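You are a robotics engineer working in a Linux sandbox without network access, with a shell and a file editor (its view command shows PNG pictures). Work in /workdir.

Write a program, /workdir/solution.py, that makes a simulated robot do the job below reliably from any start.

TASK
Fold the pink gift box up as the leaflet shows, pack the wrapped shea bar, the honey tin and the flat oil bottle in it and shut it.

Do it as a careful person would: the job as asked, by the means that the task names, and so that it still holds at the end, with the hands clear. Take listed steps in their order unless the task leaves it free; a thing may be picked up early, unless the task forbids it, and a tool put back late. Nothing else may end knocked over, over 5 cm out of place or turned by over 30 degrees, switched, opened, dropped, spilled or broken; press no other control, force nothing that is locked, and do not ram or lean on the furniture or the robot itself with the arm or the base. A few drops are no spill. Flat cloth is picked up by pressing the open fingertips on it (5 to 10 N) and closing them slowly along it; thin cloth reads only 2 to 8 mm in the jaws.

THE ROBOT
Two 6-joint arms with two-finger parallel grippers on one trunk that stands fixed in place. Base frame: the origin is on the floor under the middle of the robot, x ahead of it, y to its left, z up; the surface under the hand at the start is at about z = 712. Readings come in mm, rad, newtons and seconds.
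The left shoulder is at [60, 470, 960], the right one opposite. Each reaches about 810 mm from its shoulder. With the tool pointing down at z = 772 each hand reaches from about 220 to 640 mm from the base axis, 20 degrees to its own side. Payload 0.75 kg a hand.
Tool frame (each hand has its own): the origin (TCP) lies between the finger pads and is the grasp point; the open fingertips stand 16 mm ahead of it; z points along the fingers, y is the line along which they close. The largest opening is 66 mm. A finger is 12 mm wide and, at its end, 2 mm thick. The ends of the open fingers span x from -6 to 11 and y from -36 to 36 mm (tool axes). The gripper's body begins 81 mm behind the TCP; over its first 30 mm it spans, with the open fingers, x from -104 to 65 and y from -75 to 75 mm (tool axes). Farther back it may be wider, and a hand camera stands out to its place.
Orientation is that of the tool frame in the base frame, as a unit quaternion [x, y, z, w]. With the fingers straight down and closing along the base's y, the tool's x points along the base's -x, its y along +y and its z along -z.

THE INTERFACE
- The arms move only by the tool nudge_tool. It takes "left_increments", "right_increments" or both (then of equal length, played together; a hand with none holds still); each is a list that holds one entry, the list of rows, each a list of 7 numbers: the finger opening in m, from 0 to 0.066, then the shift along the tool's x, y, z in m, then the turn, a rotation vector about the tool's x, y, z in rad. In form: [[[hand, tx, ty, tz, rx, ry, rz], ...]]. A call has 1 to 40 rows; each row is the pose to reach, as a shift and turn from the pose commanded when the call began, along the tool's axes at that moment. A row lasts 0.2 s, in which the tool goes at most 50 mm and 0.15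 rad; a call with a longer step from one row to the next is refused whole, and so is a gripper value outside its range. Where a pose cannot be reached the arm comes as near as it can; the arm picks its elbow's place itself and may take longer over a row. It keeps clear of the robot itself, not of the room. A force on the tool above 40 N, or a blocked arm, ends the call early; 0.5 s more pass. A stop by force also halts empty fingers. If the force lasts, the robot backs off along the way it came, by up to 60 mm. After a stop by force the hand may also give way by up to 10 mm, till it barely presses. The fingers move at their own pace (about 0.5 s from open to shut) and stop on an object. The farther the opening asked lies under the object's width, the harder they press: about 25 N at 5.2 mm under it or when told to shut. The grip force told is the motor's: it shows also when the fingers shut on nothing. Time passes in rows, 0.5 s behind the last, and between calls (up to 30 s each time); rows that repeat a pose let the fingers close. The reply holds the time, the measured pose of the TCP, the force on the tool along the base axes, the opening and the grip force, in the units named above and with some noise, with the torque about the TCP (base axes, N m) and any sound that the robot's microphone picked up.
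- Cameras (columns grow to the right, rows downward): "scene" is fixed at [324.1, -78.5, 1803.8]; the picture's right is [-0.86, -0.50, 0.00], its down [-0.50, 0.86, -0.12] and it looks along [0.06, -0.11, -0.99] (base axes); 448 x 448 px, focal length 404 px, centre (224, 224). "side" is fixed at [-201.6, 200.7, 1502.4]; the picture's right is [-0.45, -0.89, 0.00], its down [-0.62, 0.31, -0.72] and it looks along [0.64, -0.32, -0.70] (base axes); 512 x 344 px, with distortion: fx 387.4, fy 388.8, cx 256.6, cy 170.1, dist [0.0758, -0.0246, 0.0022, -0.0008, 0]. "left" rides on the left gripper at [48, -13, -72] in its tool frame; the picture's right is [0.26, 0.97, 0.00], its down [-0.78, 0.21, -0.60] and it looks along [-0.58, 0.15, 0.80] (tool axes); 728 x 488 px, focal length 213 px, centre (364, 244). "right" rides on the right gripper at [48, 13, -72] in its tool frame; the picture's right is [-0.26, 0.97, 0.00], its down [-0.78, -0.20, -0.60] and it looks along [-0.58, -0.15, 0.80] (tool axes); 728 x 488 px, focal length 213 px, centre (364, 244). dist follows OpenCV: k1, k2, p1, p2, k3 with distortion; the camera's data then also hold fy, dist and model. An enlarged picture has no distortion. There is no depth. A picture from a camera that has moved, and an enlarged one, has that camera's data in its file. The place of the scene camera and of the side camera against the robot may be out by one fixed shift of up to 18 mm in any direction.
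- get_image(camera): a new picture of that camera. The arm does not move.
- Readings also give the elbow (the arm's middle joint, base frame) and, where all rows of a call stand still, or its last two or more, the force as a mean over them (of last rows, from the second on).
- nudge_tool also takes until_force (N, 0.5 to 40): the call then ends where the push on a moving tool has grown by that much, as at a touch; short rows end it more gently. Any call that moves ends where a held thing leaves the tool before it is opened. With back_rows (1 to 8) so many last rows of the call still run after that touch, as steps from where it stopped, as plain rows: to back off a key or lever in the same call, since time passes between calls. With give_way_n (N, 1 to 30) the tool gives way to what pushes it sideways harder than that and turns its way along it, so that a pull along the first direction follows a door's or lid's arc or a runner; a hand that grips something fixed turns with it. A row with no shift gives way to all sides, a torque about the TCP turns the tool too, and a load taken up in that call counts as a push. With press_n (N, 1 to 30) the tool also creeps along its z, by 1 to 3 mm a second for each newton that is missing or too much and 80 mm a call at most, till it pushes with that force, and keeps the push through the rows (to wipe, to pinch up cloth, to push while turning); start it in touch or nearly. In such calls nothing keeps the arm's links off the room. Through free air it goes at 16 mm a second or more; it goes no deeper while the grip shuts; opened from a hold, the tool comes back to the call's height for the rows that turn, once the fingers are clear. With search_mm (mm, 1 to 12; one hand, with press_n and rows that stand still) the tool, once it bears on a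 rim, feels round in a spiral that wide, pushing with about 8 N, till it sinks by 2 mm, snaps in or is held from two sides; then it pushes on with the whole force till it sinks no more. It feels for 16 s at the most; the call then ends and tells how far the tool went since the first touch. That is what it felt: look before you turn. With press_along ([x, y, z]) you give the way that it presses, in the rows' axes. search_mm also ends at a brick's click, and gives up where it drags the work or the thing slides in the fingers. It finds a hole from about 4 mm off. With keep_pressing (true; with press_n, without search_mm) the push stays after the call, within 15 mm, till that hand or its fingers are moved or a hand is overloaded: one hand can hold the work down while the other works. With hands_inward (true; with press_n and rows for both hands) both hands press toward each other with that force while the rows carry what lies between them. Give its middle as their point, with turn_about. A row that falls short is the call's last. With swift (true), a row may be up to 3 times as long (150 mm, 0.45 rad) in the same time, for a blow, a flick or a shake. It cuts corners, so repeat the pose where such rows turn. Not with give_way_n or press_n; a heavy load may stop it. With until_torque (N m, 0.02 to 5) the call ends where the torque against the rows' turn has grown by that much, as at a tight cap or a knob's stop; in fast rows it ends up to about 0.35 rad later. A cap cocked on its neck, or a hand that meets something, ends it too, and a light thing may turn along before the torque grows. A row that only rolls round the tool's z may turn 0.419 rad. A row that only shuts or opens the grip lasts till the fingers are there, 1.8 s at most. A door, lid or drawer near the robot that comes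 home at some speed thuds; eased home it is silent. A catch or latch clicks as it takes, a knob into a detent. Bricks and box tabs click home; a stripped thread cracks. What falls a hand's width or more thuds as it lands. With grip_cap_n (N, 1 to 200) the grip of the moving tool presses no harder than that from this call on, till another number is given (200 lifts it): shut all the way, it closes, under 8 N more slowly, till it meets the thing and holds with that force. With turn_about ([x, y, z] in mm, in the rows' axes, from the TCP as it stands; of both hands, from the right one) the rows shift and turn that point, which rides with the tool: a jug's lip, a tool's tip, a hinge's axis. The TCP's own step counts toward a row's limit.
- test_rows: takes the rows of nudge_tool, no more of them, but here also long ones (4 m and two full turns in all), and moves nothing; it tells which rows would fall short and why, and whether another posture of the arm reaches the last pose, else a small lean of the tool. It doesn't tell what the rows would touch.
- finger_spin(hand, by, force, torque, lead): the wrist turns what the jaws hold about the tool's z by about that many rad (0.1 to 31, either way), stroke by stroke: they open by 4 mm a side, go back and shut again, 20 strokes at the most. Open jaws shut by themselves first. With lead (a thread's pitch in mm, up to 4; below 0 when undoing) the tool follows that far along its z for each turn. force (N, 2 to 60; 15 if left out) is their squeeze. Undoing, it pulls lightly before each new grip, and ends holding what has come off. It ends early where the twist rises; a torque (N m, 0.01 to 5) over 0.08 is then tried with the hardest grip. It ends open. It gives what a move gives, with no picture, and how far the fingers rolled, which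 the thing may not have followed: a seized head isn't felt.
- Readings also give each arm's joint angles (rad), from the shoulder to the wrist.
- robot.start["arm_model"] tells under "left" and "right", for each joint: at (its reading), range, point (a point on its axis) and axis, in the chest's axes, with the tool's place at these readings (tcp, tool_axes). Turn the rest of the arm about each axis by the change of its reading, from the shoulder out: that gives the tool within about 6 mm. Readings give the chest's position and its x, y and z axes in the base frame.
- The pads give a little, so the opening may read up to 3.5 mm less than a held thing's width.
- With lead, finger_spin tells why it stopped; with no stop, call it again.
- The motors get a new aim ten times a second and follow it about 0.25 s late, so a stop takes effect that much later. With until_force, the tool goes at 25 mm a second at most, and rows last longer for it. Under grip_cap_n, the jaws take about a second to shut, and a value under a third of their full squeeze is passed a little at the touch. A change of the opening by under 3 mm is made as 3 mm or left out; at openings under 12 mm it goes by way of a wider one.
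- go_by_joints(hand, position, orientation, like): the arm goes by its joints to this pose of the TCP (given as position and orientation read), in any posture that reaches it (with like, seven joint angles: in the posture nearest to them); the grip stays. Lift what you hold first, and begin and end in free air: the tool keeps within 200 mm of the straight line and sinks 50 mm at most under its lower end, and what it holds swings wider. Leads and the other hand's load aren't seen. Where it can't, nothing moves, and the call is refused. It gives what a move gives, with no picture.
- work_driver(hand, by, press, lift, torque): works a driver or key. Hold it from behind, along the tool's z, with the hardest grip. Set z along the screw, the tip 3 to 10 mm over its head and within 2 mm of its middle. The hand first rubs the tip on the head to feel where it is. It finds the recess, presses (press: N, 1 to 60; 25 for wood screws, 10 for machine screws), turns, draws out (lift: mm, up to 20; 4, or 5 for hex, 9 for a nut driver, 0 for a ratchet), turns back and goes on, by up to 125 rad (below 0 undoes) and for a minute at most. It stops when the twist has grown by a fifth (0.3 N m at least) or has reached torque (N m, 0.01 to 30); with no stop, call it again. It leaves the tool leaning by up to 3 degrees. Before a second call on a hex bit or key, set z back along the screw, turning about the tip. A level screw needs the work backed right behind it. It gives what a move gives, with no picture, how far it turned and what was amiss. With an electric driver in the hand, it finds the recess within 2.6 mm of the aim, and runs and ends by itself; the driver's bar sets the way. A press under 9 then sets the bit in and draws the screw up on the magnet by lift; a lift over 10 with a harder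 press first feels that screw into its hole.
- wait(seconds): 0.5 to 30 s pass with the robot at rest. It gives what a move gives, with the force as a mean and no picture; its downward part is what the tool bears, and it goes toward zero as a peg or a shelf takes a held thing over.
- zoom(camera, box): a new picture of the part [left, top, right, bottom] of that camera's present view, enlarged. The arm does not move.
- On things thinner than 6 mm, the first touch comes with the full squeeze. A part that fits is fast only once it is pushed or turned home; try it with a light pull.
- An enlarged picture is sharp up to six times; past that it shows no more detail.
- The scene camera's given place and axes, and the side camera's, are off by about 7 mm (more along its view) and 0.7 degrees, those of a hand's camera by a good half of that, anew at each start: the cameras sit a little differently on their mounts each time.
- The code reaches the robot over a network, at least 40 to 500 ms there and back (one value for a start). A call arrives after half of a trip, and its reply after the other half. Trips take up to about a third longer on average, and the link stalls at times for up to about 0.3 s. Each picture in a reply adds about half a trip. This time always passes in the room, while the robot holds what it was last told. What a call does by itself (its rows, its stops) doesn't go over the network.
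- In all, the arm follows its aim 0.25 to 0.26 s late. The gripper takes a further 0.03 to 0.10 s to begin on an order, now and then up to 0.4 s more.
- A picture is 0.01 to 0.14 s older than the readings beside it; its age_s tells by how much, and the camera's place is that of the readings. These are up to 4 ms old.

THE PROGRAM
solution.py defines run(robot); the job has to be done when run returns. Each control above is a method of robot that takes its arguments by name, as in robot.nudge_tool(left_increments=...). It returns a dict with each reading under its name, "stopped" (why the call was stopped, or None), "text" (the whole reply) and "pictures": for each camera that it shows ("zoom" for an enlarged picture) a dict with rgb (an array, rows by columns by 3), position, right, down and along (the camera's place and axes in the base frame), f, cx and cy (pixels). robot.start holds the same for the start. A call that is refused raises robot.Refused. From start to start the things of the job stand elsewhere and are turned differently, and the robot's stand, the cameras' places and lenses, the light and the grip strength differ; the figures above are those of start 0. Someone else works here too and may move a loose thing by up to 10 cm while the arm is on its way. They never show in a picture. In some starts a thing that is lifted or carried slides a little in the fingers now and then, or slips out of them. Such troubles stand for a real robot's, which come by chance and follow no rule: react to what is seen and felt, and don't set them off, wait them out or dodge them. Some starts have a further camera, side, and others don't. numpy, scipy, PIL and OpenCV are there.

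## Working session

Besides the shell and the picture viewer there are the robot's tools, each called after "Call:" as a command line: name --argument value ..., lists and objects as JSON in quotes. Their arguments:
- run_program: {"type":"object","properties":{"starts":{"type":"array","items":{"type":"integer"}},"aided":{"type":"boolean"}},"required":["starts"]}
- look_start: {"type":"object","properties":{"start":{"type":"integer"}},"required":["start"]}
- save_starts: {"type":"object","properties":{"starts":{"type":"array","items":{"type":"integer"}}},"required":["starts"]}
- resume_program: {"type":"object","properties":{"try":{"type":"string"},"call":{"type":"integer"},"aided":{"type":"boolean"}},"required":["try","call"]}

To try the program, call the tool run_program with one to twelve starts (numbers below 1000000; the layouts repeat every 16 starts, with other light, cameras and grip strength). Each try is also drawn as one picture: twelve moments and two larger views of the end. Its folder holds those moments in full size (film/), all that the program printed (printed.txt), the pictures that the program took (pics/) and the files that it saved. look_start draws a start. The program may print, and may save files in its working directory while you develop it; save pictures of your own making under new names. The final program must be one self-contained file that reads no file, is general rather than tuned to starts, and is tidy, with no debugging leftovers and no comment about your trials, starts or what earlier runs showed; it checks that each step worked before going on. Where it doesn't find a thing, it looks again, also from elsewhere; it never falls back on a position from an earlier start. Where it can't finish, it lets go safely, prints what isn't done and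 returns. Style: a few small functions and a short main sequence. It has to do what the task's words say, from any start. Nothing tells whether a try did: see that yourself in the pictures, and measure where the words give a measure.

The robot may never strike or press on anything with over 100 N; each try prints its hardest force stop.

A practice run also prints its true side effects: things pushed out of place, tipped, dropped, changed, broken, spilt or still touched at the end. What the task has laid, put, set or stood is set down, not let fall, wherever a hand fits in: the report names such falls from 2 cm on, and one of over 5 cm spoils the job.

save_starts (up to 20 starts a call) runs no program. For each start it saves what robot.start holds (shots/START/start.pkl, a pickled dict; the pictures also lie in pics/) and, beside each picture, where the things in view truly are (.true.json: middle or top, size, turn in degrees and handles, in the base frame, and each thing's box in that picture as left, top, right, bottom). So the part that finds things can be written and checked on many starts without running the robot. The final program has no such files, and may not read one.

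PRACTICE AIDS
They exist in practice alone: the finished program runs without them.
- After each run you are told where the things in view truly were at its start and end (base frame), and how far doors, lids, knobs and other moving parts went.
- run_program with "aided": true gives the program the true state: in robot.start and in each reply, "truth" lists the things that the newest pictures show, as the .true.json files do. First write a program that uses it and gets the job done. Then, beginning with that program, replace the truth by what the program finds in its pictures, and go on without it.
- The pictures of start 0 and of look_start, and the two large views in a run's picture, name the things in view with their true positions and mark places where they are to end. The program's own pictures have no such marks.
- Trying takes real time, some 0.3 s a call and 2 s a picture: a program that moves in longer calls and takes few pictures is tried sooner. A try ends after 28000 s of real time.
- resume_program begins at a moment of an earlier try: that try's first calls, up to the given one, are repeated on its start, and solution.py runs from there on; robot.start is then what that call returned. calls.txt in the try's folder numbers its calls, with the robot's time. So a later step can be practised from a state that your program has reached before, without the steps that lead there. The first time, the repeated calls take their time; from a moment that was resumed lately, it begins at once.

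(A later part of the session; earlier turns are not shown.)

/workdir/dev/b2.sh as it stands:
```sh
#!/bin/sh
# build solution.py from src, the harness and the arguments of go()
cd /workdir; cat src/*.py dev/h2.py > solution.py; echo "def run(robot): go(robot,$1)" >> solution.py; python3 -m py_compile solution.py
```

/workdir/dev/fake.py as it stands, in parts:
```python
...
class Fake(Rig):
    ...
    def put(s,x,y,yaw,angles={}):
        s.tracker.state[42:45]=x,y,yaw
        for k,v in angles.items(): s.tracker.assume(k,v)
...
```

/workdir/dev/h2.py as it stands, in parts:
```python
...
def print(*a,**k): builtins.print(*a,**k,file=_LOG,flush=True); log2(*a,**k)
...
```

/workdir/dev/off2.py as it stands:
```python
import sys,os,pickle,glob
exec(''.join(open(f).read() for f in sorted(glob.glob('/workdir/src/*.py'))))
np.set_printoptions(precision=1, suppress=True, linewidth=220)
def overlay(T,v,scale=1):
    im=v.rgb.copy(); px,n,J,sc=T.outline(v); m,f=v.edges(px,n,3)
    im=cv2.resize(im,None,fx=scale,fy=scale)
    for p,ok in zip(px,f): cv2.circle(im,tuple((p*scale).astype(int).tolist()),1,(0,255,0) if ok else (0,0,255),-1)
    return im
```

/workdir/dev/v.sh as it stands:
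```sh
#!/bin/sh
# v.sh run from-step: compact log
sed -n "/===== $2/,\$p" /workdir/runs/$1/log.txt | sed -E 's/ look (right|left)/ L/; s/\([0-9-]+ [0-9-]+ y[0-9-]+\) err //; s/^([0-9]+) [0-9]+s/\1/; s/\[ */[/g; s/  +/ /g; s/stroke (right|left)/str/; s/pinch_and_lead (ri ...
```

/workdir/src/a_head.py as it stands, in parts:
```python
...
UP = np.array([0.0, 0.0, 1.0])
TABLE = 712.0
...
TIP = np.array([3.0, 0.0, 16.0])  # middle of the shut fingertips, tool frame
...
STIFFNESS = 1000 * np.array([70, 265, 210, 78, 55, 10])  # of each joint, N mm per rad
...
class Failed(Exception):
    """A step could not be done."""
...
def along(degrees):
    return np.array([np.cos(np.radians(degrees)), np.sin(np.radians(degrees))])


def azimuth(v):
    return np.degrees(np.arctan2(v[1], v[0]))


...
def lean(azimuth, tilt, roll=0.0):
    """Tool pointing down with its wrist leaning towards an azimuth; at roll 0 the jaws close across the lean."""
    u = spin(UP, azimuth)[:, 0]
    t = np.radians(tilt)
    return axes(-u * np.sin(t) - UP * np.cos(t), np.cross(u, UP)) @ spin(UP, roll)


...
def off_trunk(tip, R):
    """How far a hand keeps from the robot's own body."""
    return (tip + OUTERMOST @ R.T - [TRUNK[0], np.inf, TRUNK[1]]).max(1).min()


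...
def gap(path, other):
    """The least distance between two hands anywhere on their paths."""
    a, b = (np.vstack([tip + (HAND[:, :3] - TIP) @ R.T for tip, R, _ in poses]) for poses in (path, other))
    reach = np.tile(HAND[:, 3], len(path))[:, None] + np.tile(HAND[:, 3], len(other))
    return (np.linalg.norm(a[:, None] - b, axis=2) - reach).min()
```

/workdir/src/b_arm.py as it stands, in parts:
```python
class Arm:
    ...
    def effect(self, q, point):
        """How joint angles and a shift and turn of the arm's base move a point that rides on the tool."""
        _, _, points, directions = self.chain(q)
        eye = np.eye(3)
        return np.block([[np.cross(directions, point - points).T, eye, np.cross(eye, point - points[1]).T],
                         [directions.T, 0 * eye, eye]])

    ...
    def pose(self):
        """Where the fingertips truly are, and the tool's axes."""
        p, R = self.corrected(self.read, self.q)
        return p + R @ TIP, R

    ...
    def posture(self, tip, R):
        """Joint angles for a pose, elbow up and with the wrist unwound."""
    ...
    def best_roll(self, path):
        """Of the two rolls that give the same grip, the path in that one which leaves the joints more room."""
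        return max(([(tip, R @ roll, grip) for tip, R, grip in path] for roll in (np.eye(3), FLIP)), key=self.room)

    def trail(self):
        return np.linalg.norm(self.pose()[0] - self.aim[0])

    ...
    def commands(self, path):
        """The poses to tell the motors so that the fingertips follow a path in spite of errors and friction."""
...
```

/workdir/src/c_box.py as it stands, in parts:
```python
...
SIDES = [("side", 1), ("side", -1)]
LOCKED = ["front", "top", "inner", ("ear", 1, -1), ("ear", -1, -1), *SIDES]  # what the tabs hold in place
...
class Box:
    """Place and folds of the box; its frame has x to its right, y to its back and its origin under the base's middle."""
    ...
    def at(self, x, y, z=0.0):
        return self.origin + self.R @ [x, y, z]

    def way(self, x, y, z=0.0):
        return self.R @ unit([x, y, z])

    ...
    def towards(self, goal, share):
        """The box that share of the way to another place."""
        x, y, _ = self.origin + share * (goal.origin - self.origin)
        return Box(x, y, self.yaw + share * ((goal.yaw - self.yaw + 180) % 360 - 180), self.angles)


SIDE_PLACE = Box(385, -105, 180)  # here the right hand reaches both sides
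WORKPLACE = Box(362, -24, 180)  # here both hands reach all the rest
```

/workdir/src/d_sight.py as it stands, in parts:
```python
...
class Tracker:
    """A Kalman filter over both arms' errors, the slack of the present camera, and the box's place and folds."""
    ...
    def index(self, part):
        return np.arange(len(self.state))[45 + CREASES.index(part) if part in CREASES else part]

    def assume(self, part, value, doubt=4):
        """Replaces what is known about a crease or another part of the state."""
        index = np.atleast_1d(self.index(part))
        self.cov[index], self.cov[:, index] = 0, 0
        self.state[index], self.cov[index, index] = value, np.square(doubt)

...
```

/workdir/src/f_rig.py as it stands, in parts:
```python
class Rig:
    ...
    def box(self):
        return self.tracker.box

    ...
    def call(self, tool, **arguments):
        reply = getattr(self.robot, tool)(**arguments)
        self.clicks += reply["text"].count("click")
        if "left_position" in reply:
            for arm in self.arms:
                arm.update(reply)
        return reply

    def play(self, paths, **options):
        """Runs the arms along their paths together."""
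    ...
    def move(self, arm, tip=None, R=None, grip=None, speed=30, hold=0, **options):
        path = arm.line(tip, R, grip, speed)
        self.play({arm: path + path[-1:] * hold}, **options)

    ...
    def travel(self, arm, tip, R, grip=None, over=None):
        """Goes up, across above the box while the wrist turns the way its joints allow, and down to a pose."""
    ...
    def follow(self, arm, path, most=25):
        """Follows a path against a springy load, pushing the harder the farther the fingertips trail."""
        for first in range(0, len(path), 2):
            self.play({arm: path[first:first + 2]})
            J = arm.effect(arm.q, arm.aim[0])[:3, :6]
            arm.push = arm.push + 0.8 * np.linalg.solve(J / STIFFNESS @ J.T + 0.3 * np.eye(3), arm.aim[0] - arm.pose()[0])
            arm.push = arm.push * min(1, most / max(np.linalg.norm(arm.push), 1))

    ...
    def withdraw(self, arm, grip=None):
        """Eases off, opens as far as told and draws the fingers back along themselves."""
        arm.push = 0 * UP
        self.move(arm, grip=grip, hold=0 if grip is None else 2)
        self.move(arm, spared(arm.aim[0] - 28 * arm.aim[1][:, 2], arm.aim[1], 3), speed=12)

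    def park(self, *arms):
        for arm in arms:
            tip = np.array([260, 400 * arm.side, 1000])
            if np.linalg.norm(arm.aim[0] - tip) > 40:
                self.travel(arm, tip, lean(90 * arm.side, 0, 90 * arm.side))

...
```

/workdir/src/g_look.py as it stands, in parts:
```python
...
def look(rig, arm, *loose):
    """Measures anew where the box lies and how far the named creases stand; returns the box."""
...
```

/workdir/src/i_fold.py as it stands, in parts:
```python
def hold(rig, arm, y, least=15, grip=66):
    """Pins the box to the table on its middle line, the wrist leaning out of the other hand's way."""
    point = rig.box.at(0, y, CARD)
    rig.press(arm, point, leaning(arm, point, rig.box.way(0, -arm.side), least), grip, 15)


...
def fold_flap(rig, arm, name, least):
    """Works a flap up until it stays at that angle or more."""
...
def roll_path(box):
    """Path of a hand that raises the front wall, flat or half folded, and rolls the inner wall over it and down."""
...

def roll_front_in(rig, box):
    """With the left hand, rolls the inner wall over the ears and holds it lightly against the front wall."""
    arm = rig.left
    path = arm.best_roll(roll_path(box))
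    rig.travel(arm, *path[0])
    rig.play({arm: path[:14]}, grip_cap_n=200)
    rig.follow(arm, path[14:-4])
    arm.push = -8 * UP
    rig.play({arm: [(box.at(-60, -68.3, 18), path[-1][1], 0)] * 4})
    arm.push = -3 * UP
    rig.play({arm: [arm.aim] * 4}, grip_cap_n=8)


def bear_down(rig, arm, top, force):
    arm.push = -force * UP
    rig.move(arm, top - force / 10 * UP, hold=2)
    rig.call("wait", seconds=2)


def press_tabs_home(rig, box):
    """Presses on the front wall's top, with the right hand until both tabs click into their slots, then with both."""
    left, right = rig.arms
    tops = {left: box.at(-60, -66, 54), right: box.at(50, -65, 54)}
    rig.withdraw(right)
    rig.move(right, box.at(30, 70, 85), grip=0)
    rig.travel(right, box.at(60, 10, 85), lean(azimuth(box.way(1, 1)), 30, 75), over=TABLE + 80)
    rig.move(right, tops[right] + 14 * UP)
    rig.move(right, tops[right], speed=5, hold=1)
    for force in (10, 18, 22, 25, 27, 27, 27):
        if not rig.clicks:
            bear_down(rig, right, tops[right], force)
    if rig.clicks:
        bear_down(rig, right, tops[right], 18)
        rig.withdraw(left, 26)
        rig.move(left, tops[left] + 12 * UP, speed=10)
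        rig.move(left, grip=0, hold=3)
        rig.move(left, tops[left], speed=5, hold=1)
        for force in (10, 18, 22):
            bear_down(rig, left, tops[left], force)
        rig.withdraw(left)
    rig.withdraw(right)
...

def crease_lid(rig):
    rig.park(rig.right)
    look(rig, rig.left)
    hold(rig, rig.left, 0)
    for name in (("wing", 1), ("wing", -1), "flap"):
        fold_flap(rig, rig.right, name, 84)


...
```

```bash
cd /workdir; cat > /tmp/s.py <<'E'
exec(open('/workdir/dev/fake.py').read())
g=Fake(); L,R=g.arms
def cmd(arm,tip,M,f):
    arm.aim_q=arm.posture(tip,M); arm.push=-f*UP; arm.strain=np.zeros(6); p,Q,_=arm.commands([(tip,M,0)])[0]; return p+Q@TIP,Q
def skew(arm,tip,M):
    J=arm.effect(arm.posture(tip,M),tip)[:3,:6]; return (J/STIFFNESS@J.T)@(-26*UP)@g.box.R
for W in ((362,-24),(380,-10),(392,5)):
  g.put(*W,180,dict.fromkeys(SIDES,85)); box=g.box; out=[]
  path=L.best_roll(roll_path(box)); M=path[-1][1]
  lp=[(box.at(-60,-68.3,z),M,0) for z in (18,54,66)]
  print(W,'left room',round(L.room(lp),2))
  for x,az,t,roll in product((40,50,60,68,76),range(-30,91,15),(10,15,20,25,30),(75,90,105,255,270,285)):
    Q=lean(azimuth(box.way(*along(az))),t,roll); tip=box.at(x,-65,54)
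    gp=gap(lp,[(tip,Q,0)])
    if gp<20 or off_trunk(tip,Q)<10: continue
    tr=off_trunk(*cmd(R,tip-3*UP,Q,26)); 
    if tr>10:
        room=R.room([(tip,Q,0)]); e=Q[:,0]@box.R
        if room>0.1: out.append((round(abs(e[1])-abs(e[2]),2),x,az,t,roll,'gap',round(gp),'tr',round(tr),'room',round(room,2),skew(R,tip,Q).round().tolist()))
  for o in sorted(out,reverse=True)[:6]: print('  ',*o)
  for x,az,t,roll in ((68,0,20,270),(50,45,30,75)):
    Q=lean(azimuth(box.way(*along(az))),t,roll); tip=box.at(x,-65,54); print('   ref',x,az,t,roll,round(gap(lp,[(tip,Q,0)])),round(off_trunk(*cmd(R,tip-3*UP,Q,26))),skew(R,tip,Q).round(),(Q[:,0]@box.R).round(2))
E
python3 /tmp/s.py
```

```text
(362, -24) left room 0.16
   0.97 50 -15 30 270 gap 24 tr 12 room 0.17 [11.0, 18.0, -44.0]
   0.87 68 -30 20 270 gap 22 tr 11 room 0.13 [10.0, 16.0, -41.0]
   0.87 50 30 30 90 gap 23 tr 15 room 0.25 [9.0, 28.0, -46.0]
   0.86 50 -15 30 255 gap 24 tr 11 room 0.17 [11.0, 18.0, -44.0]
   0.84 40 0 30 105 gap 20 tr 16 room 0.17 [11.0, 22.0, -45.0]
   0.82 50 30 30 285 gap 21 tr 11 room 0.19 [10.0, 28.0, -45.0]
   ref 68 0 20 270 21 5 [ 10.  22. -42.] [-0.  1.  0.]
   ref 50 45 30 75 29 27 [ 10.  32. -48.] [ 0.8 -0.5 -0.1]
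(380, -10) left room 0.16
   1.0 68 0 25 270 gap 32 tr 16 room 0.23 [11.0, 22.0, -46.0]
   1.0 68 0 20 270 gap 21 tr 19 room 0.22 [11.0, 22.0, -45.0]
   1.0 60 0 30 270 gap 35 tr 11 room 0.22 [11.0, 21.0, -46.0]
   1.0 60 0 25 270 gap 24 tr 24 room 0.22 [12.0, 22.0, -46.0]
   1.0 50 0 30 270 gap 25 tr 26 room 0.21 [12.0, 22.0, -47.0]
   0.97 76 15 15 270 gap 20 tr 14 room 0.24 [11.0, 24.0, -45.0]
   ref 68 0 20 270 21 22 [ 11.  22. -45.] [-0.  1.  0.]
   ref 50 45 30 75 29 44 [ 12.  32. -52.] [ 0.8 -0.5 -0.1]
(392, 5) left room 0.17
   1.0 76 0 30 270 gap 51 tr 12 room 0.17 [11.0, 22.0, -48.0]
   1.0 76 0 25 270 gap 40 tr 20 room 0.16 [11.0, 22.0, -48.0]
   1.0 76 0 20 270 gap 29 tr 21 room 0.15 [12.0, 22.0, -48.0]
   1.0 68 0 30 270 gap 43 tr 20 room 0.16 [12.0, 22.0, -49.0]
   1.0 68 0 25 270 gap 32 tr 25 room 0.15 [12.0, 22.0, -49.0]
   1.0 68 0 20 270 gap 21 tr 29 room 0.14 [12.0, 22.0, -48.0]
   ref 68 0 20 270 21 29 [ 12.  22. -48.] [-0.  1.  0.]
   ref 50 45 30 75 29 51 [ 13.  32. -55.] [ 0.8 -0.5 -0.1]
```

```bash
cd /workdir; for r in 064_start11 064_start3; do echo $r; grep -n "crease right" runs/$r/log.txt | head -3; done; awk '$1>=196 && $1<=236' runs/064_start11/log2.txt | grep "crease\|close_over\|release" | cut -c1-170 | sed -E 's/  +/ /g; s/ R [0-9]+s//'
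```

```text
064_start11
35:197 516s crease right RS 61 
38:219 567s crease right LS 61 
064_start3
37:205 575s crease right RS 59 
40:227 627s crease right LS 56 
199 travel/crease [82.5 1.2 61.6] e [-0.6 1.2 -1.4] F [0 0 1] w 66.0 0N 
200 touch/crease [83.4 2.3 8. ] e [ 0.3 2.3 -2. ] F [-1 -3 2] w 66.0 0N 
201 touch/crease [82.9 1.6 4.3] e [-0.1 1.6 1.3] F [-4 -5 12] w 65.8 0N (392 -104 713 y-179 t0)
202 crease/fold_flap [77.4 1.9 20.5] e [-1.1 1.9 -1.3] F [-6 -7 25] w 63.8 0N RS=77
203 close_over/crease [72.8 2. 18. ] e [-2.3 2. -1.7] F [-4 -6 23] w 53.2 0N RS=91
204 close_over/crease [68.1 2.1 15.2] e [-2.4 2.1 -1.9] F [-6 -6 24] w 42.0 0N RS=105
205 close_over/crease [63.2 2. 12.5] e [-2.4 2. -1.7] F [-4 -4 23] w 31.0 0N RS=124
206 close_over/crease [61. 1.9 11.6] e [0.2 1.9 0.1] F [-5 -6 26] w 26.0 5N RS=137 RFE=-5 RBE=-5
208 release/crease [62.6 0.5 14.8] e [1.9 0.5 1.4] F [-3 -1 -1] w 23.3 1N RS=132 RFE=-1 RBE=-1
209 release/crease [77.1 0.3 31.5] e [-1.5 0.3 1.5] F [ 4 3 -3] w 65.8 0N (392 -104 714 y-179 t0) RS=82
210 release/crease [64.7 1.1 71.9] e [-1.9 1.1 1. ] F [-1 0 -2] w 65.8 0N 
197 516s crease right RS 61 
220 travel/crease [-82.3 44.8 62.1] e [ 0.8 0.8 -0.9] F [1 0 1] w 65.6 0N 
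221 touch/crease [-80.6 45.6 8.2] e [ 2.5 1.6 -1.8] F [-4 -4 1] w 65.6 0N 
222 touch/crease [-80.3 46.2 4. ] e [2.8 2.2 1. ] F [-6 -5 11] w 66.0 2N (392 -104 713 y-179 t0)
223 crease/fold_flap [-74.8 46.1 20.9] e [ 3.8 2.1 -0.5] F [ 2 2 14] w 64.9 0N LS=77
224 close_over/crease [-72. 46.1 18.9] e [ 3.6 2.1 -0.7] F [ 2 2 10] w 55.4 0N LS=89
225 close_over/crease [-69. 46.3 16.4] e [ 2.5 2.3 -0.9] F [3 3 8] w 45.8 0N LS=100
226 close_over/crease [-65.4 46.8 14.3] e [ 1.9 2.8 -0.6] F [5 3 7] w 36.7 0N LS=110
227 close_over/crease [-62.7 47.3 12.1] e [ 0.7 3.3 -0.5] F [5 3 8] w 26.8 3N LS=128
228 close_over/crease [-62.8 47.4 11.7] e [-3.7 3.4 1.5] F [ 7 2 10] w 19.8 6N LS=137 LFE=-2 LBE=-2
230 release/crease [-64.2 46.3 17.1] e [-5.6 2.3 5.2] F [ 3 0 -2] w 18.7 1N (391 -104 714 y-180 t0) LS=126 LFE=-1 LBE=-1
231 release/crease [-78.5 44.1 30.8] e [0.2 0.1 0.6] F [-1 0 -2] w 66.0 0N LS=81
232 release/crease [-66.7 44.7 71. ] e [-0. 0.7 0. ] F [ 2 2 -2] w 66.0 0N 
219 567s crease right LS 61 
```

```bash
cd /workdir; for k in LW RW FLAP LS RS LBE RFE IW WT FW BW LID; do echo -n "$k: "; cat runs/06[2-7]*/log2.txt | grep -o " $k=[0-9]*" | cut -d= -f2 | sort -n | tail -4 | tr '\n' ' '; echo; done; awk '$1>=261 && $1<=269' runs/067_start11/log2.txt | cut -c1-170 | sed -E 's/  +/ /g; s/ R [0-9]+s//'; ls runs/067_start11; grep -l "RS=1[45]" runs/*/log*.txt runs/*/printed.txt | head
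```

```text
LW: 141 147 157 158 
RW: 152 155 160 164 
FLAP: 149 150 157 160 
LS: 137 137 137 139 
RS: 137 137 138 138 
LBE: 104 105 105 105 
RFE: 105 106 107 110 
IW: 125 125 125 126 
WT: 95 95 98 100 
FW: 92 92 92 93 
BW: 90 90 90 90 
LID: 72 73 74 75 
263 travel/pinch_and_lead [ 86.5 103.9 70.6] e [0.2 1.2 0.3] F [1 0 1] w 40.0 0N 
264 guarded/pinch_and_lead [87.2 99.3 31.6] e [ 0.9 0.3 -0.9] F [-1 -2 2] w 40.0 0N 
265 pinch_and_lead/fold_ear [87.5 97.6 31.7] e [ 1.2 -1.4 -0.8] F [-2 -2 1] w 2.0 20N RS=90 RBE=1
267 pinch_and_lead/fold_ear [60.7 62.8 32.6] e [ 2.7 2.7 -1.3] F [ 0 1 -1] w 2.2 18N (372 -23 714 y180 t0) RS=87 RBE=105
268 withdraw/pinch_and_lead [59.8 62.9 32.7] e [ 1.8 2.8 -1.2] F [ 1 1 -2] w 18.0 0N RS=84 RBE=92
269 withdraw/pinch_and_lead [56.1 58.7 62.7] e [-0.5 -0.7 0.8] F [ 0 1 -2] w 18.0 0N RS=80 RBE=84
261 683s pinch_and_lead right 40 18 
269 689s look right RBE (365 -22 y180) err [-6. 0.4] -0.3 RBE=81/83
calls.txt
film
film.png
log.txt
log2.txt
looks.pkl
pics
printed.txt
solution.py
start.pkl
states.pkl
runs/014_start15/log.txt
runs/017_start15/log.txt
runs/024_start15/log.txt
runs/036_start15/log.txt
runs/037_start15/log.txt
runs/057_start0/log2.txt
runs/057_start15/log2.txt
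runs/059_start11/log2.txt
runs/064_start12/log2.txt
```

```bash
cd /workdir; for f in runs/0{14,17,24,36,37}_start15/log.txt runs/057_start{0,15}/log2.txt runs/064_start12/log2.txt; do echo "== $f"; grep -A3 "RS=1[45]" $f | cut -c1-150 | sed -E 's/  +/ /g' | tail -5; done 2>/dev/null | head -50
```

```text
== runs/014_start15/log.txt
10 R 22s [103.7 20.4 9.5] e [ 1.1 -0.5 1.8] F [-6 -7 22] w 58.5 4N (429 -92 713 y178 t0) RS=15 
11 R 24s [95.5 20.9 10.1] e [-4.6 -0.9 0.4] F [ 0 -3 14] w 42.1 0N (427 -91 713 y178 t0) RS=2 
12 R 26s [106. 20.1 13.2] e [ 1. -4.9 3.5] F [-2 0 1] w 65.9 0N (432 -88 713 y178 t0) RS=2 
13 R 28s [105. 24.7 37.9] e [ 0. -0.3 -1.8] F [ 2 3 -2] w 65.9 0N (432 -88 713 y178 t0) RS=2 
== runs/017_start15/log.txt
28 R 59s [104.9 21.2 4.8] e [ 2.8 -0.5 1.5] F [-5 -4 15] w 55.4 5N (428 -86 713 y178 t0) RS=15 
29 R 65s [104.4 20.8 5. ] e [ 2.3 -0.8 1.6] F [-5 -3 14] w 55.0 9N (428 -86 713 y178 t0) RS=15 
30 R 67s [103.6 20.5 9. ] e [ 2.1 -1.2 1.9] F [-3 -5 14] w 53.8 9N (428 -86 713 y178 t0) RS=25 
31 R 69s [102.4 20.1 12.7] e [ 2.4 -1.5 2. ] F [-5 -6 15] w 52.6 8N (428 -86 713 y178 t0) RS=35 
32 R 71s [107. 18.6 15. ] e [ 4.8 -3.2 1.2] F [-4 -1 12] w 43.7 6N (432 -86 713 y178 t0) RS=40 
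== runs/024_start15/log.txt
21 R 44s [99.4 -2.7 8.6] e [-0.7 -2.7 3.5] F [-2 -2 0] w 65.5 0N (404 -143 713 y179 t0) RS=14 
22 R 46s [102.1 -1. 3.7] e [ 2. -1.1 -0.3] F [-3 -1 12] w 58.1 6N (404 -143 713 y179 t0) RS=14 
23 R 48s [95.5 -1.2 19. ] e [ 1.5 -1.2 -1.9] F [-6 -6 23] w 52.3 4N (404 -143 713 y179 t0) RS=56 
24 R 50s [100.9 0.1 22.6] e [-0.8 -2.8 -0.4] F [3 3 0] w 65.9 0N (408 -142 713 y178 t0) RS=25 
25 R 51s [87.1 0.3 58.5] e [ 0.4 -2.3 -0.5] F [-1 0 -2] w 65.9 0N (408 -142 713 y178 t0) RS=25 
== runs/036_start15/log.txt
109 R 237s [58.3 1.4 11.7] e [5.5 0.4 0.5] t-30.6/-30.0 F [-11 -10 29] w 23.8 7N (397 -143 713 y178 t0) LS=80 RS=142 LFE=-1 RFE=-16 LBE=-1 RBE=-16 
111 R 241s [91.5 2.8 31.1] e [-0.5 -1. 1.3] t-29.9/-30.0 F [ 3 3 -2] w 65.9 0N (417 -144 714 y176 t0) LS=79 RS=83 LFE=-1 RFE=-3 LBE=-1 RBE=-3 
112 R 243s [75.1 1.9 81.2] e [-1.9 -1.4 0.5] t-29.7/-30.0 F [ 0 0 -2] w 65.9 0N (417 -144 714 y176 t0) LS=79 RS=83 LFE=-1 RFE=-3 LBE=-1 RBE=-3 
113 look scene (417 -144 714 y176 t0) LS=79 RS=83 LFE=-1 RFE=-3 LBE=-1 RBE=-3
== runs/037_start15/log.txt
132 R 297s [59.8 -0.7 11.3] e [ 7.7 -1.6 1.6] t-31.0/-30.0 F [-9 -7 30] w 18.3 10N (366 -142 713 y-179 t0) LS=80 RS=146 LFE=-1 RFE=-21 LBE=-1 RBE=-21
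134 R 302s [94.4 1.3 31.6] e [-0.6 -1.6 1.1] t-29.7/-30.0 F [ 3 2 -3] w 65.9 0N (387 -143 714 y179 t0) LS=79 RS=87 LFE=-1 RFE=-10 LBE=-1 RBE=-10 
135 R 303s [77.9 2.2 83.3] e [-2.1 -0.2 1.9] t-29.6/-30.0 F [ 0 -1 -2] w 65.9 0N (387 -143 714 y179 t0) LS=79 RS=87 LFE=-1 RFE=-10 LBE=-1 RBE=-10 
136 L 310s [ 60. -389.9 245.2] e [-3.9 2.1 7.2] t10.8/10.0 F [-3 2 0] w 65.9 0N (387 -143 714 y179 t0) LS=79 RS=87 LFE=-1 RFE=-10 LBE=-1 RBE=-1
== runs/057_start0/log2.txt
--
474 R 1152s crease/fold_flap [61.1 1.3 13.7] e [3.8 1.3 0.2] F [-4 -4 25] w 17.4 6N RS=152 RFE=-50 RBE=-50
476 R 1156s crease/fold_flap [78.5 -0.1 36.2] e [-1. -0.1 1.8] F [ 4 4 -2] w 66.0 0N (386 -68 714 y-173 t0) RS=91 RFE=-28 RBE=-28
477 R 1157s crease/fold_flap [63.3 -0.1 87.1] e [-1.2 -0.1 1.8] F [ 0 0 -3] w 66.0 0N 
470 1156s crease right RS 58 
== runs/057_start15/log2.txt
--
156 R 438s crease/fold_flap [70.6 43.9 7.2] e [ 8.2 -0.1 0.3] F [-3 -2 29] w 14.4 8N RS=140 RFE=-10 RBE=-10
158 R 443s crease/fold_flap [85.3 43.8 30.8] e [-0.4 -0.2 2. ] F [ 6 4 -2] w 65.9 0N (523 -94 714 y174 t0) RS=83 RFE=0 RBE=0
159 R 444s crease/fold_flap [67.3 44.9 83.2] e [-3.4 0.9 3.5] F [ 0 0 -2] w 65.9 0N 
152 444s crease right RS 49 
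== runs/064_start12/log2.txt
143 R 343s release/stroke [90.3 -1.1 24.5] e [-3. -1.1 3.8] F [-1 -1 -2] w 55.0 0N (391 -99 714 y-180 t0) RS=15
144 R 344s release/stroke [97.5 -0.8 27.6] e [-0.7 -0.8 1. ] F [ 4 3 -2] w 66.0 0N 
145 R 346s release/stroke [83.3 0.3 67.6] e [-2.9 0.3 0.2] F [ 0 0 -3] w 66.0 0N 
135 345s stroke right RS 0 
```

```bash
cd /workdir; awk '$1>=510 && $1<=522' runs/067_start11/log2.txt | cut -c1-190 | sed -E 's/  +/ /g'; sed -n 515,519p runs/067_start11/calls.txt | cut -c1-200
```

```text
510 R 1227s bear_down/press_tabs_home [ 53.6 -66.4 53.7] e [ 3.6 -1.4 2.4] F [ 2 6 29] w 0.0 8N 
512 R 1231s withdraw/press_tabs_home [ 52.1 -68.4 56.3] e [ 2.1 -3.4 5. ] F [-1 -3 -1] w 0.0 8N (381 -30 715 y178 t1) IW=119
513 R 1232s withdraw/press_tabs_home [ 55.2 -51.9 70.8] e [-4.7 3.2 -4.8] F [ 6 6 -7] w 0.0 9N (378 -42 725 y-176 t7)
514 R 1234s press_tabs_home/lock_front [57.8 6.6 86. ] e [-2.2 -3.4 1. ] F [ 7 9 -6] w 0.0 9N (391 -78 736 y-154 t12) WT=60
515 R 1238s travel/park [ 8.8 114.5 146.7] e [0. 0. 0.] F [1 1 0] w 0.0 6N (428 -64 714 y-117 t0) LS=74 RS=82 LFE=85 RFE=86 RBE=82 FW=51 WT=32 IW=73
516 L 1239s let_go/attempt [-65.4 -66.4 33.6] e [ 2.5 -1.9 -3. ] F [ 5 -6 -2] w 29.0 0N (432 -60 713 y-115 t0) LS=80
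517 L 1241s let_go/attempt [-66.2 -66. 69.4] e [ 1.3 -1.2 -2.2] F [ 0 -1 -2] w 66.0 0N 
518 R 1242s let_go/attempt [ 10.9 114.4 147.2] e [ 1.5 -0.6 -1.9] F [-1 1 -2] w 14.1 0N 
519 R 1244s let_go/attempt [ 15. 118. 180.5] e [-0.1 0.4 -2.3] F [-1 0 -2] w 66.0 0N 
520 L 1252s travel/park [ 117.4 -425. 287.3] e [-0.1 0.4 -0.7] F [ 2 -2 1] w 66.0 0N 
522 L 1254s travel/park [ 117.7 -426.4 287.2] e [ 0.3 -1. -0.8] F [ 2 -2 1] w 66.0 0N 
515 1237.7 s nudge_tool
516 1238.9 s nudge_tool
517 1241.0 s nudge_tool
518 1242.3 s nudge_tool
519 1244.3 s nudge_tool
```

```bash
cd /workdir; python3 - <<'E'
import sys; sys.path.insert(0,'dev'); from ed import *
f='src/i_fold.py'
s=open(f).read()
a=s.index('def roll_front_in'); b=s.index('def crease_lid')
new='''def roll_front_in(rig, box):
    """With the left hand, rolls the inner wall over the ears, and draws the box a little nearer by the doubled wall."""
    arm = rig.left
    path = arm.best_roll(roll_path(box))
    rig.travel(arm, *path[0])
    rig.play({arm: path[:14]}, grip_cap_n=200)
    rig.follow(arm, path[14:-4])
    arm.push = -8 * UP
    rig.play({arm: [(box.at(-60, -68.3, 18), path[-1][1], 0)] * 4})
    arm.push = 0 * UP
    rig.play({arm: [(arm.pose()[0], *arm.aim[1:])] * 4}, grip_cap_n=8)
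    rig.withdraw(rig.right)
    there = box.towards(LAST_PLACE, 1)
    rig.move(arm, there.at(-60, -68.3, arm.aim[0][2] - TABLE - 2), there.R @ box.R.T @ arm.aim[1], speed=4, hold=2)
    rig.tracker.assume(Tracker.PLACE, [*there.origin[:2], there.yaw])
    for name in LOCKED:
        rig.tracker.assume(name, {"top": 60, "inner": 120}.get(name, 89))


def bear_down(rig, arm, top, forces):
    """Presses on a point with each force in turn until a click is heard; returns whether the fingers stayed on it."""
    clicks = rig.clicks
    rig.move(arm, top + 10 * UP, grip=0, speed=15, hold=1)
    rig.move(arm, top + (arm.aim[0] - arm.pose()[0]) * [1, 1, 0], speed=3, hold=1)
    for force in forces:
        if rig.clicks == clicks and arm.trail() < 10:
            arm.push = -force * UP
            rig.move(arm, hold=2)
            rig.call("wait", seconds=2)


def lift_off(rig, arm):
    """Takes the push off where the fingers are and raises them straight."""
    arm.push = 0 * UP
    rig.play({arm: [(arm.pose()[0], *arm.aim[1:])] * 2})
    rig.move(arm, np.r_[arm.aim[0][:2], TABLE + 72], speed=6)


def press_tabs_home(rig):
    """Presses on the front wall's top, with the right hand until both tabs click into their slots, then with both."""
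    left, right = rig.arms
    box = look(rig, right)
    rig.travel(right, box.at(62, 10, 85), lean(azimuth(box.way(1, 0)), 25, 270), 0, over=TABLE + 80)
    rig.move(right, box.at(62, -66, 72))
    for y in (-67.5, -65, -67.5, -63, -70):
        bear_down(rig, right, box.at(62, y, 52), (10, 17, 22, 26, 26))
        if rig.clicks:
            break
        lift_off(rig, right)
    if rig.clicks:
        right.push = -17 * UP
        rig.move(right)
        rig.withdraw(left, 26)
        rig.move(left, box.at(-60, -67.5, 68), speed=10)
        rig.move(left, grip=0, hold=3)
        bear_down(rig, left, box.at(-60, -67.5, 51), (10, 17, 21))
        lift_off(rig, left)
        lift_off(rig, right)
    rig.move(right, box.at(62, 10, 85))


def lock_front(rig):
    if not rig.clicks:
        if not rig.right.push.any():
            look(rig, rig.right, "front", "inner")
            hold(rig, rig.right, 190)
        if rig.box.angles["front"] < 12:
            fold_flap(rig, rig.left, "inner", 22)
        rig.park(rig.left)
        box = look(rig, rig.right)
        hold(rig, rig.right, 35, least=35, grip=12)
        roll_front_in(rig, box)
        press_tabs_home(rig)
        rig.park(rig.right)
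    if not rig.clicks:
        raise Failed("the front wall's tabs have not taken")
    for name in LOCKED:
        rig.tracker.assume(name, 89)
    if look(rig, rig.left, "front").angles["front"] < 80:
        rig.clicks = 0
        raise Failed("the front wall does not stand")


'''
open(f,'w').write(s[:a]+new+s[b:])
sub('src/c_box.py','WORKPLACE = Box(362, -24, 180)  # here both hands reach all the rest','WORKPLACE = Box(362, -24, 180)  # here the hands reach the ears and the front wall\nLAST_PLACE = Box(380, -12, 180)  # here they have room for the rest')
E
sed -i 's/roll_front_in(g,g.box); g.rep(.roll.); press_tabs_home(g,g.box); g.rep(.tabs.); g.park(R); g.withdraw(L,30)/roll_front_in(g,g.box); g.rep("roll"); press_tabs_home(g); g.rep("tabs"); g.park(R); g.withdraw(L,30); W=380,-12,180/' /tmp/t.py; python3 /tmp/t.py 362 -24 180 | cut -c1-200; dev/b2.sh "frm=('067_start11',334),step=5,until=9,tries=2"; grep -n "" runs/067_start11/log.txt | sed -n 38,42p | cut -c1-100
```

```text
park             gap  137 {'left': (0.21, 'lo', 5, [260.0, 400.0, 1000.0], 'travel'), 'right': (0.21, 'lo', 5, [260.0, -400.0, 1000.0], 'travel')}
ears             gap   46 {'right': (0.1, 'hi', 5, [407.0, -266.0, 1018.0], 'travel'), 'left': (-10.07, 'miss', 1, [439.0, 15.0, 745.0], 'pinch_and_lead')}
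inner            gap  144 {'left': (0.09, 'hi', 1, [362.0, 103.0, 730.0], 'move')}
inner            gap  141 {'left': (0.08, 'hi', 1, [362.0, 100.0, 730.0], 'move')}
hold             gap  146 {'left': (0.2, 'hi', 1, [362.0, 96.0, 803.0], 'travel'), 'right': (0.22, 'lo', 4, [362.0, -214.0, 715.0], 'move')}
roll             gap   46 {'left': (0.15, 'hi', 1, [440.0, 56.0, 728.0], 'move'), 'right': (0.23, 'lo', 4, [362.0, -59.0, 715.0], 'move')}
tabs             gap   35 {'right': (0.21, 'hi', 1, [318.0, 58.0, 764.0], 'lift_off')}
hold             gap   73 {'right': (0.21, 'lo', 5, [260.0, -400.0, 1000.0], 'travel'), 'left': (0.15, 'hi', 1, [440.0, 56.0, 728.0], 'move')}
('wing', 1)      gap   43 {'right': (0.12, 'trunk', 4, [211.0, -187.0, 877.0], 'travel')}
('wing', -1)     gap   43 {'right': (0.16, 'lo', 4, [433.0, -212.0, 720.0], 'close_over')}
flap             gap   54 {'right': (0.12, 'hi', 5, [419.0, -413.0, 1012.0], 'travel')}
lift             gap   36 {'right': (0.17, 'hi', 4, [274.0, -29.0, 994.0], 'travel')}
raise            gap   91 {'right': (0.18, 'hi', 4, [413.0, -283.0, 1041.0], 'travel'), 'left': (0.21, 'lo', 5, [260.0, 400.0, 1000.0], 'travel')}
shut             gap   36 {'right': (0.1, 'hi', 5, [335.0, -168.0, 1041.0], 'travel'), 'left': (0.21, 'lo', 5, [260.0, 400.0, 1000.0], 'travel')}
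11.339953422546387
38:460 1132s look right FW IW (371 -25 y179) err [-6.8  2.2] -0.0 FW=60/52 WT=-2/34 IW=106/75
39:466 1154s hold right 190 
40:471 1161s look right (370 -27 y179) err [-7.4  0.7] 0.1 FW=59/52 WT=-2/34 IW=107/75
41:475 1171s hold right 35 
42:479 1193s roll_front_in  (379 -28 713 y178 t0) LS=88 RS=88 LFE=90 RFE=90 LBE=83 RBE=83 FW=90 WT=6
```

```bash
cd /workdir; dev/b2.sh "frm=('067_start11',399),step=5,until=9,tries=2"
```

```text
(no output)
```

Call:
resume_program --try "067_start11" --call 399 --aided true

```text
start 11: the program ran to its end; ended at 1860 s after 374 calls; force stops 2, the hardest at 40 N; side effects: none; picture: runs/068_start11/film.png
truly, at the start (base frame, mm): pink gift box middle [337.0, -211.0, 713.0], turned -33.0 degrees; wrapped shea bar middle [250.0, 22.0, 722.0], turned 174.0 degrees; pink gift box inside top [338.0, -210.0, 715.0], turned -33.0 degrees; honey tin middle [364.0, 112.0, 722.0], turned 56.0 degrees; flat oil bottle middle [506.0, 66.0, 721.0], turned 43.0 degrees; pink gift box back wall middle [389.0, -131.0, 713.0], turned to -0.0 degrees (shut 90.0, open 0.0); pink gift box right back ear middle [482.0, -191.0, 713.0], turned to 0.0 degrees (shut 90.0, open 0.0); pink gift box right side middle [430.0, -271.0, 713.0], turned to 0.0 degrees (shut 90.0, open 0.0); pink gift box left back ear middle [296.0, -71.0, 713.0], turned to 0.0 degrees (shut 90.0, open 0.0); pink gift box left side middle [244.0, -151.0, 713.0], turned to 0.0 degrees (shut 90.0, open 0.0); pink gift box lid middle [438.0, -55.0, 713.0], turned to 0.0 degrees (shut 90.0, open 0.0); pink gift box front wall middle [285.0, -291.0, 713.0], turned to -0.0 degrees (shut 90.0, open 0.0); blue dish middle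 [346.0, 220.0, 719.0], turned 0.0 degrees; pink gift box right lid wing middle [524.0, -107.0, 713.0], turned to 0.0 degrees (shut 90.0, open 0.0); pink gift box left lid wing middle [356.0, 2.0, 713.0], turned to 0.0 degrees (shut 90.0, open 0.0); pink gift box wall top middle [270.0, -314.0, 713.0], turned to -0.0 degrees (shut 90.0, open 0.0)
truly, at the end (base frame, mm): pink gift box middle [391.0, -8.0, 713.0], turned 176.0 degrees; wrapped shea bar middle [507.0, 259.0, 722.0], turned -116.0 degrees; pink gift box inside top [391.0, -10.0, 715.0], turned 176.0 degrees; honey tin middle [506.0, 180.0, 722.0], turned -166.0 degrees; flat oil bottle middle [569.0, 119.0, 721.0], turned 55.0 degrees; beeswax candle middle [246.0, 335.0, 732.0], turned 0.0 degrees; red candle cup middle [246.0, 415.0, 727.0], turned 0.0 degrees; pink gift box lid flap middle [377.0, -248.0, 786.0], turned to 86.2 degrees (shut 90.0, open 0.0); white bowl middle [406.0, 350.0, 744.0], turned 0.0 degrees; pink gift box right lid wing middle [298.0, -182.0, 765.0], turned to 89.7 degrees (shut 90.0, open 0.0); copper spoon middle [246.0, 558.0, 720.0], turned 90.0 degrees; warmer base middle [396.0, 540.0, 722.0], turned -90.0 degrees; blue dish middle [346.0, 220.0, 719.0], turned 0.0 degrees; pink gift box lid middle [380.0, -189.0, 747.0], turned to -0.3 degrees (shut 90.0, open 0.0); pink gift box left lid wing middle [464.0, -192.0, 765.0], turned to 84.9 degrees (shut 90.0, open 0.0); leaflet middle [528.0, -619.0, 845.0], turned 180.0 degrees
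truly, parts that move: pink gift box back wall turns from 90 (shut) to 0 (open) degrees: -0 at the start, -0.9 to 17.7 on the way, 17.3 at the end; pink gift box right back ear turns from 90 (shut) to 0 (open) degrees: 0 at the start, -1.2 to 134.3 on the way, 83.1 at the end; pink gift box right side turns from 90 (shut) to 0 (open) degrees: 0 at the start, 0 to 90.1 on the way, 88.6 at the end; pink gift box left back ear turns from 90 (shut) to 0 (open) degrees: 0 at the start, -0.7 to 135.1 on the way, 83.7 at the end; pink gift box left side turns from 90 (shut) to 0 (open) degrees: 0 at the start, 0 to 89.3 on the way, 88.6 at the end; pink gift box lid turns from 90 (shut) to 0 (open) degrees: 0 at the start, -0.3 to 1.9 on the way, -0.3 at the end; pink gift box front wall turns from 90 (shut) to 0 (open) degrees: -0 at the start, -1.1 to 90.7 on the way, 89.6 at the end; pink gift box right lid wing turns from 90 (shut) to 0 (open) degrees: 0 at the start, 0 to 162.2 on the way, 89.7 at the end
```

```bash
cd /workdir; dev/v.sh 068_start11 5 200 | sed -E 's/LS=8. RS=8. LFE=9. RFE=9. //g'; awk '$1>=425 && $1<=475' runs/068_start11/log2.txt | cut -c1-170 | sed -E 's/  +/ /g; s/\/press_tabs_home|\/lock_front|\/roll_front_in//' | grep -v "park\|let_go\|look\|view_of\|fit\|press/\|touch" | head -45
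```

```text
===== 5 lock_front call 399 999s real 196s (375 -25 714 y179 t0) LS=80 RS=81 LFE=85 RFE=86 LBE=84 RBE=83 WT=3 IW=23
399 L IW [-5.8 1.2] 0.1 IW=29/23; 404 L [-5.6 -1.8] 0.6 IW=30/23; 408 hold right 35 ; 412 roll_front_in (386 -13 713 y179 t0) LBE=84 RBE=83 FW=90 WT=22 IW=124; 431 L [-8.1 1.3] 0.8 WT=60/22; 
 TEXT 471 ['heard: click, click']
431 press_tabs_home (392 -9 714 y179 t0) LBE=83 RBE=83 FW=90 WT=78 IW=100; 491 L FW [-5.8 0.4] -0.0 FW=88/90 WT=89/78 IW=89/100; 
===== 6 crease_lid call 495 1188s real 292s (392 -9 714 y179 t0) LBE=83 RBE=83 FW=90 WT=78 IW=100
495 L [-6.2 1.6] 0.0 WT=89/78 IW=89/100; 497 hold left 0 ; 501 L RW [-6.4 1.6] -0.2 WT=89/78 IW=89/101 RW=-0/0; 505 str RW 0 ; 514 L RW [-7.3 1.5] 0.0 WT=89/78 IW=89/101 RW=15/19; 518 str RW 15 ; 527 L RW [-6.4 1.3] -0.2 WT=89/78 IW=89/101 RW=37/35; 531 str RW 37 ; 542 L RW [-6. 0.9] -0.1 WT=89/78 IW=89/101 RW=57/58; 546 crease right RW 57 ; 559 L RW [-6.4 1.3] 0.1 WT=89/78 IW=89/101 RW=90/90; 563 L LW [-7.3 0.4] 0.4 WT=89/78 IW=89/101 LW=-1/0; 567 str LW 0 ; 576 L LW [-8. 1.2] 0.2 WT=89/78 IW=89/101 LW=5/7; 580 str LW 5 ; 589 L LW [-7.3 -0.5] 0.8 WT=89/78 IW=89/101 LW=28/26; 593 str LW 28 ; 604 L LW [-7. -0.2] 0.6 WT=89/78 IW=89/101 LW=54/58; 608 crease right LW 54 ; 621 L LW [-6.5 -0.2] 0.5 WT=89/78 IW=89/101 LW=85/85; 625 L FLAP [-7.1 0.8] 0.7 WT=89/78 IW=89/101 FLAP=-2/0; 629 str FLAP 0 ; 639 L FLAP [-6.2 1.5] 0.6 WT=89/78 IW=89/101 FLAP=-2/2; 643 str FLAP 0 ; 653 L FLAP [-6.3 1.1] 0.7 WT=89/78 IW=89/101 FLAP=13/21; 657 str FLAP 13 ; 667 L FLAP [-7.8 0.1] 0.8 WT=89/78 IW=89/101 FLAP=43/38; 672 str FLAP 43 ; 684 L FLAP [-7.4 -0.2] 0.7 WT=89/78 IW=89/101 FLAP=61/58; 689 crease right FLAP 61 ; 701 L FLAP [-6.8 -0.5] 0.6 WT=89/78 IW=89/102 FLAP=90/86; 
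===== 7 raise_back call 706 1655s real 601s (390 -7 713 y176 t0) LBE=83 RBE=82 FW=90 WT=78 IW=102 FLAP=86 LW=85 RW=90
706 L BW [-6.4 0.4] 0.5 WT=89/78 IW=89/102 BW=-0/0; 711 pinch 30 20 ; 718 L BW [-6.5 -0.5] -0.1 WT=89/77 IW=89/102 BW=17/18; 
725 swing_lid RAISED Stopped('stopped in row 3 (right hand): the force on the tool passed its limit at 40 N (the readings are from after the (391 -7 713 y177 t0) LBE=84 RBE=8
Trouble raising the back wall stopped in row 3 (right hand): the force on the tool passed its limit at 40 N (the readings are from
743 L [-6.6 0.5] -0.2 WT=89/77 IW=89/102; 745 hold left 0 ; 749 L BW [-6.1 0.1] -0.4 WT=89/77 IW=89/102 BW=18/18; 
756 swing_lid RAISED Stopped('stopped in row 3 (right hand): the force on the tool passed its limit at 40 N (the readings are from after the (391 -8 713 y176 t0) LBE=84 RBE=8
Trouble raising the back wall stopped in row 3 (right hand): the force on the tool passed its limit at 40 N (the readings are from
GAVE UP; 
===== end call 773 1860s real 709s (391 -8 713 y176 t0) LBE=84 RBE=83 FW=90 WT=77 IW=102 BW=17 FLAP=86 LW=85 RW=90

425 L 1053s follow [-58.2 -62. 37.2] e [1.8 2.9 3.9] F [-2 0 11] w 37.0 1N LFE=90 RFE=90 FW=90 WT=16 IW=112
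426 L 1054s follow [-58.1 -60.5 34.5] e [1.9 4.7 6.9] F [ 0 -3 14] w 30.6 2N LS=84 RS=84 FW=89 WT=20 IW=113
427 L 1055s roll_front_in [-58.1 -62.3 32.8] e [ 1.9 6. 14.8] F [-4 4 27] w 20.7 32N (376 -24 713 y179 t0) LS=85 RS=85 FW=90 WT=28 IW=118
428 L 1057s roll_front_in [-59.4 -62.1 38.1] e [-1.3 0.2 5.2] F [-1 3 -4] w 20.7 6N (376 -25 714 y179 t0) LS=86 RS=86 LFE=91 RFE=91 WT=22 IW=119 BW=1
429 R 1058s withdraw [-1.3 35.9 10.5] e [-1.3 0.9 3.1] F [-1 0 -2] w 12.1 0N (378 -28 715 y179 t1) LFE=90 RFE=90 IW=121
430 R 1060s withdraw [-0.2 51.9 32.1] e [-0.2 0.8 1.9] F [ 4 2 -3] w 12.1 0N (378 -28 716 y179 t1) LID=1
431 L 1063s roll_front_in [-68.7 -75.7 37.2] e [1.3 6.8 6.4] F [ 4 -6 0] w 18.5 6N (386 -13 713 y179 t0) IW=124 BW=0 LID=0
435 R 1079s travel [62.9 11.6 83.7] e [ 0.9 1.6 -1.3] F [0 1 2] w 0.0 0N LBE=83
436 R 1080s press_tabs_home [ 63.6 -64.5 72.4] e [1.6 1.5 0.4] F [-1 -6 1] w 0.0 0N (389 -9 714 y179 t0)
437 R 1081s bear_down [ 63.1 -67.2 62.2] e [1.1 0.3 0.2] F [-2 -5 1] w 0.0 0N 
438 R 1083s bear_down [ 60.6 -72.3 58.8] e [-0.2 -4.5 6.8] F [-3 -5 6] w 0.0 0N (391 -6 714 y179 t0) IW=126
439 R 1084s bear_down [ 60.4 -72.9 58.4] e [-0.5 -5. 6.4] F [ 0 3 16] w 0.0 0N (392 -5 714 y179 t0)
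441 R 1088s bear_down [ 60.5 -72.7 58.3] e [-0.4 -4.8 6.3] F [ 2 5 23] w 0.0 0N (391 -6 714 y179 t0)
443 R 1092s bear_down [ 60.4 -72.4 58.2] e [-0.5 -4.5 6.2] F [ 1 0 27] w 0.0 0N (391 -6 713 y179 t0) WT=23
445 R 1096s bear_down [ 60.4 -72.1 58.2] e [-0.4 -4.3 6.2] F [ 1 4 30] w 0.0 0N (391 -6 714 y179 t0) LS=87 RS=87 WT=24
447 R 1099s bear_down [ 60.5 -71.5 58. ] e [-0.4 -3.7 6. ] F [ 0 2 32] w 0.0 0N WT=26 IW=125
449 R 1104s lift_off [ 60.7 -74.8 66.6] e [ 0.1 -3.4 8.6] F [-1 -2 -1] w 0.0 0N WT=25 IW=126
450 R 1105s lift_off [ 61.2 -73.1 73.6] e [ 0.6 -1.7 1.6] F [ 0 2 -2] w 0.0 1N 
451 R 1106s bear_down [ 64. -66.2 61.3] e [ 2. -1.2 -0.7] F [ 3 7 -2] w 0.0 0N 
452 R 1108s bear_down [ 63.7 -65.8 58.3] e [ 3.7 -2. 6.3] F [-4 -7 10] w 0.0 0N (392 -6 714 y179 t0)
453 R 1109s bear_down [ 63.3 -67. 57.9] e [ 3.3 -3.1 5.9] F [-3 -1 19] w 0.0 1N (392 -6 715 y179 t1) BW=-1
455 R 1113s bear_down [ 62.7 -66.8 57.6] e [ 2.7 -3. 5.6] F [-1 2 25] w 0.0 0N (392 -6 714 y179 t0)
457 R 1118s bear_down [ 62.9 -65.9 57.2] e [ 2.9 -2.1 5.2] F [-2 -1 27] w 0.0 1N WT=27 BW=0
459 R 1122s bear_down [ 62.8 -65.8 57.2] e [ 2.8 -2. 5.2] F [-2 3 34] w 0.0 0N WT=31 IW=125
461 R 1126s bear_down [ 60.8 -61.6 53.5] e [0.8 2.2 1.5] F [ 0 1 27] w 0.0 0N (392 -6 713 y178 t0) LS=88 RS=88 WT=69 IW=105
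463 R 1131s lift_off [ 58.1 -64.6 58.6] e [-2.6 -3. 5.3] F [ 2 6 -2] w 0.0 0N (392 -8 714 y179 t0) WT=61 IW=116
464 R 1132s lift_off [ 58.8 -63.2 76.2] e [-1.9 -1.7 4.2] F [ 1 4 -2] w 0.0 0N (392 -9 714 y179 t0)
465 R 1133s bear_down [ 63.5 -66.5 62.6] e [1.5 1. 0.6] F [-2 -3 0] w 0.0 0N IW=117
466 R 1135s bear_down [ 62.3 -70.5 56.6] e [ 1.8 -2. 4.6] F [-3 -6 6] w 0.0 0N (392 -8 714 y179 t0)
467 R 1136s bear_down [ 62.5 -70.6 56. ] e [ 2. -2.1 4. ] F [-1 0 16] w 0.0 0N WT=63 IW=116
469 R 1140s bear_down [ 62.5 -69.8 54.9] e [ 2.1 -1.4 2.9] F [ 0 3 21] w 0.0 0N WT=72 IW=108
471 R 1144s bear_down [ 62.5 -69.2 54.1] e [ 2. -0.7 2.1] F [ 0 1 25] w 0.0 0N (393 -8 714 y179 t0) LS=89 RS=89 WT=80 IW=100
473 R 1147s press_tabs_home [ 62.4 -69. 54.4] e [ 1.9 -0.5 2.4] F [ 1 0 11] w 0.0 0N (393 -8 713 y179 t0)
474 L 1149s withdraw [-63.8 -66.7 38.4] e [-5. -1.4 7.6] F [-1 1 -1] w 26.2 0N (393 -8 714 y179 t0)
475 L 1150s withdraw [-63.2 -67.7 59.4] e [-4.4 -2.5 0.6] F [ 0 0 -2] w 26.2 0N (392 -8 714 y179 t0)
431 1174s press_tabs_home (392 -9 714 y179 t0) LS=89 RS=89 LFE=90 RFE=90 LBE=83 RBE=83 FW=90 WT=78 IW=100
```

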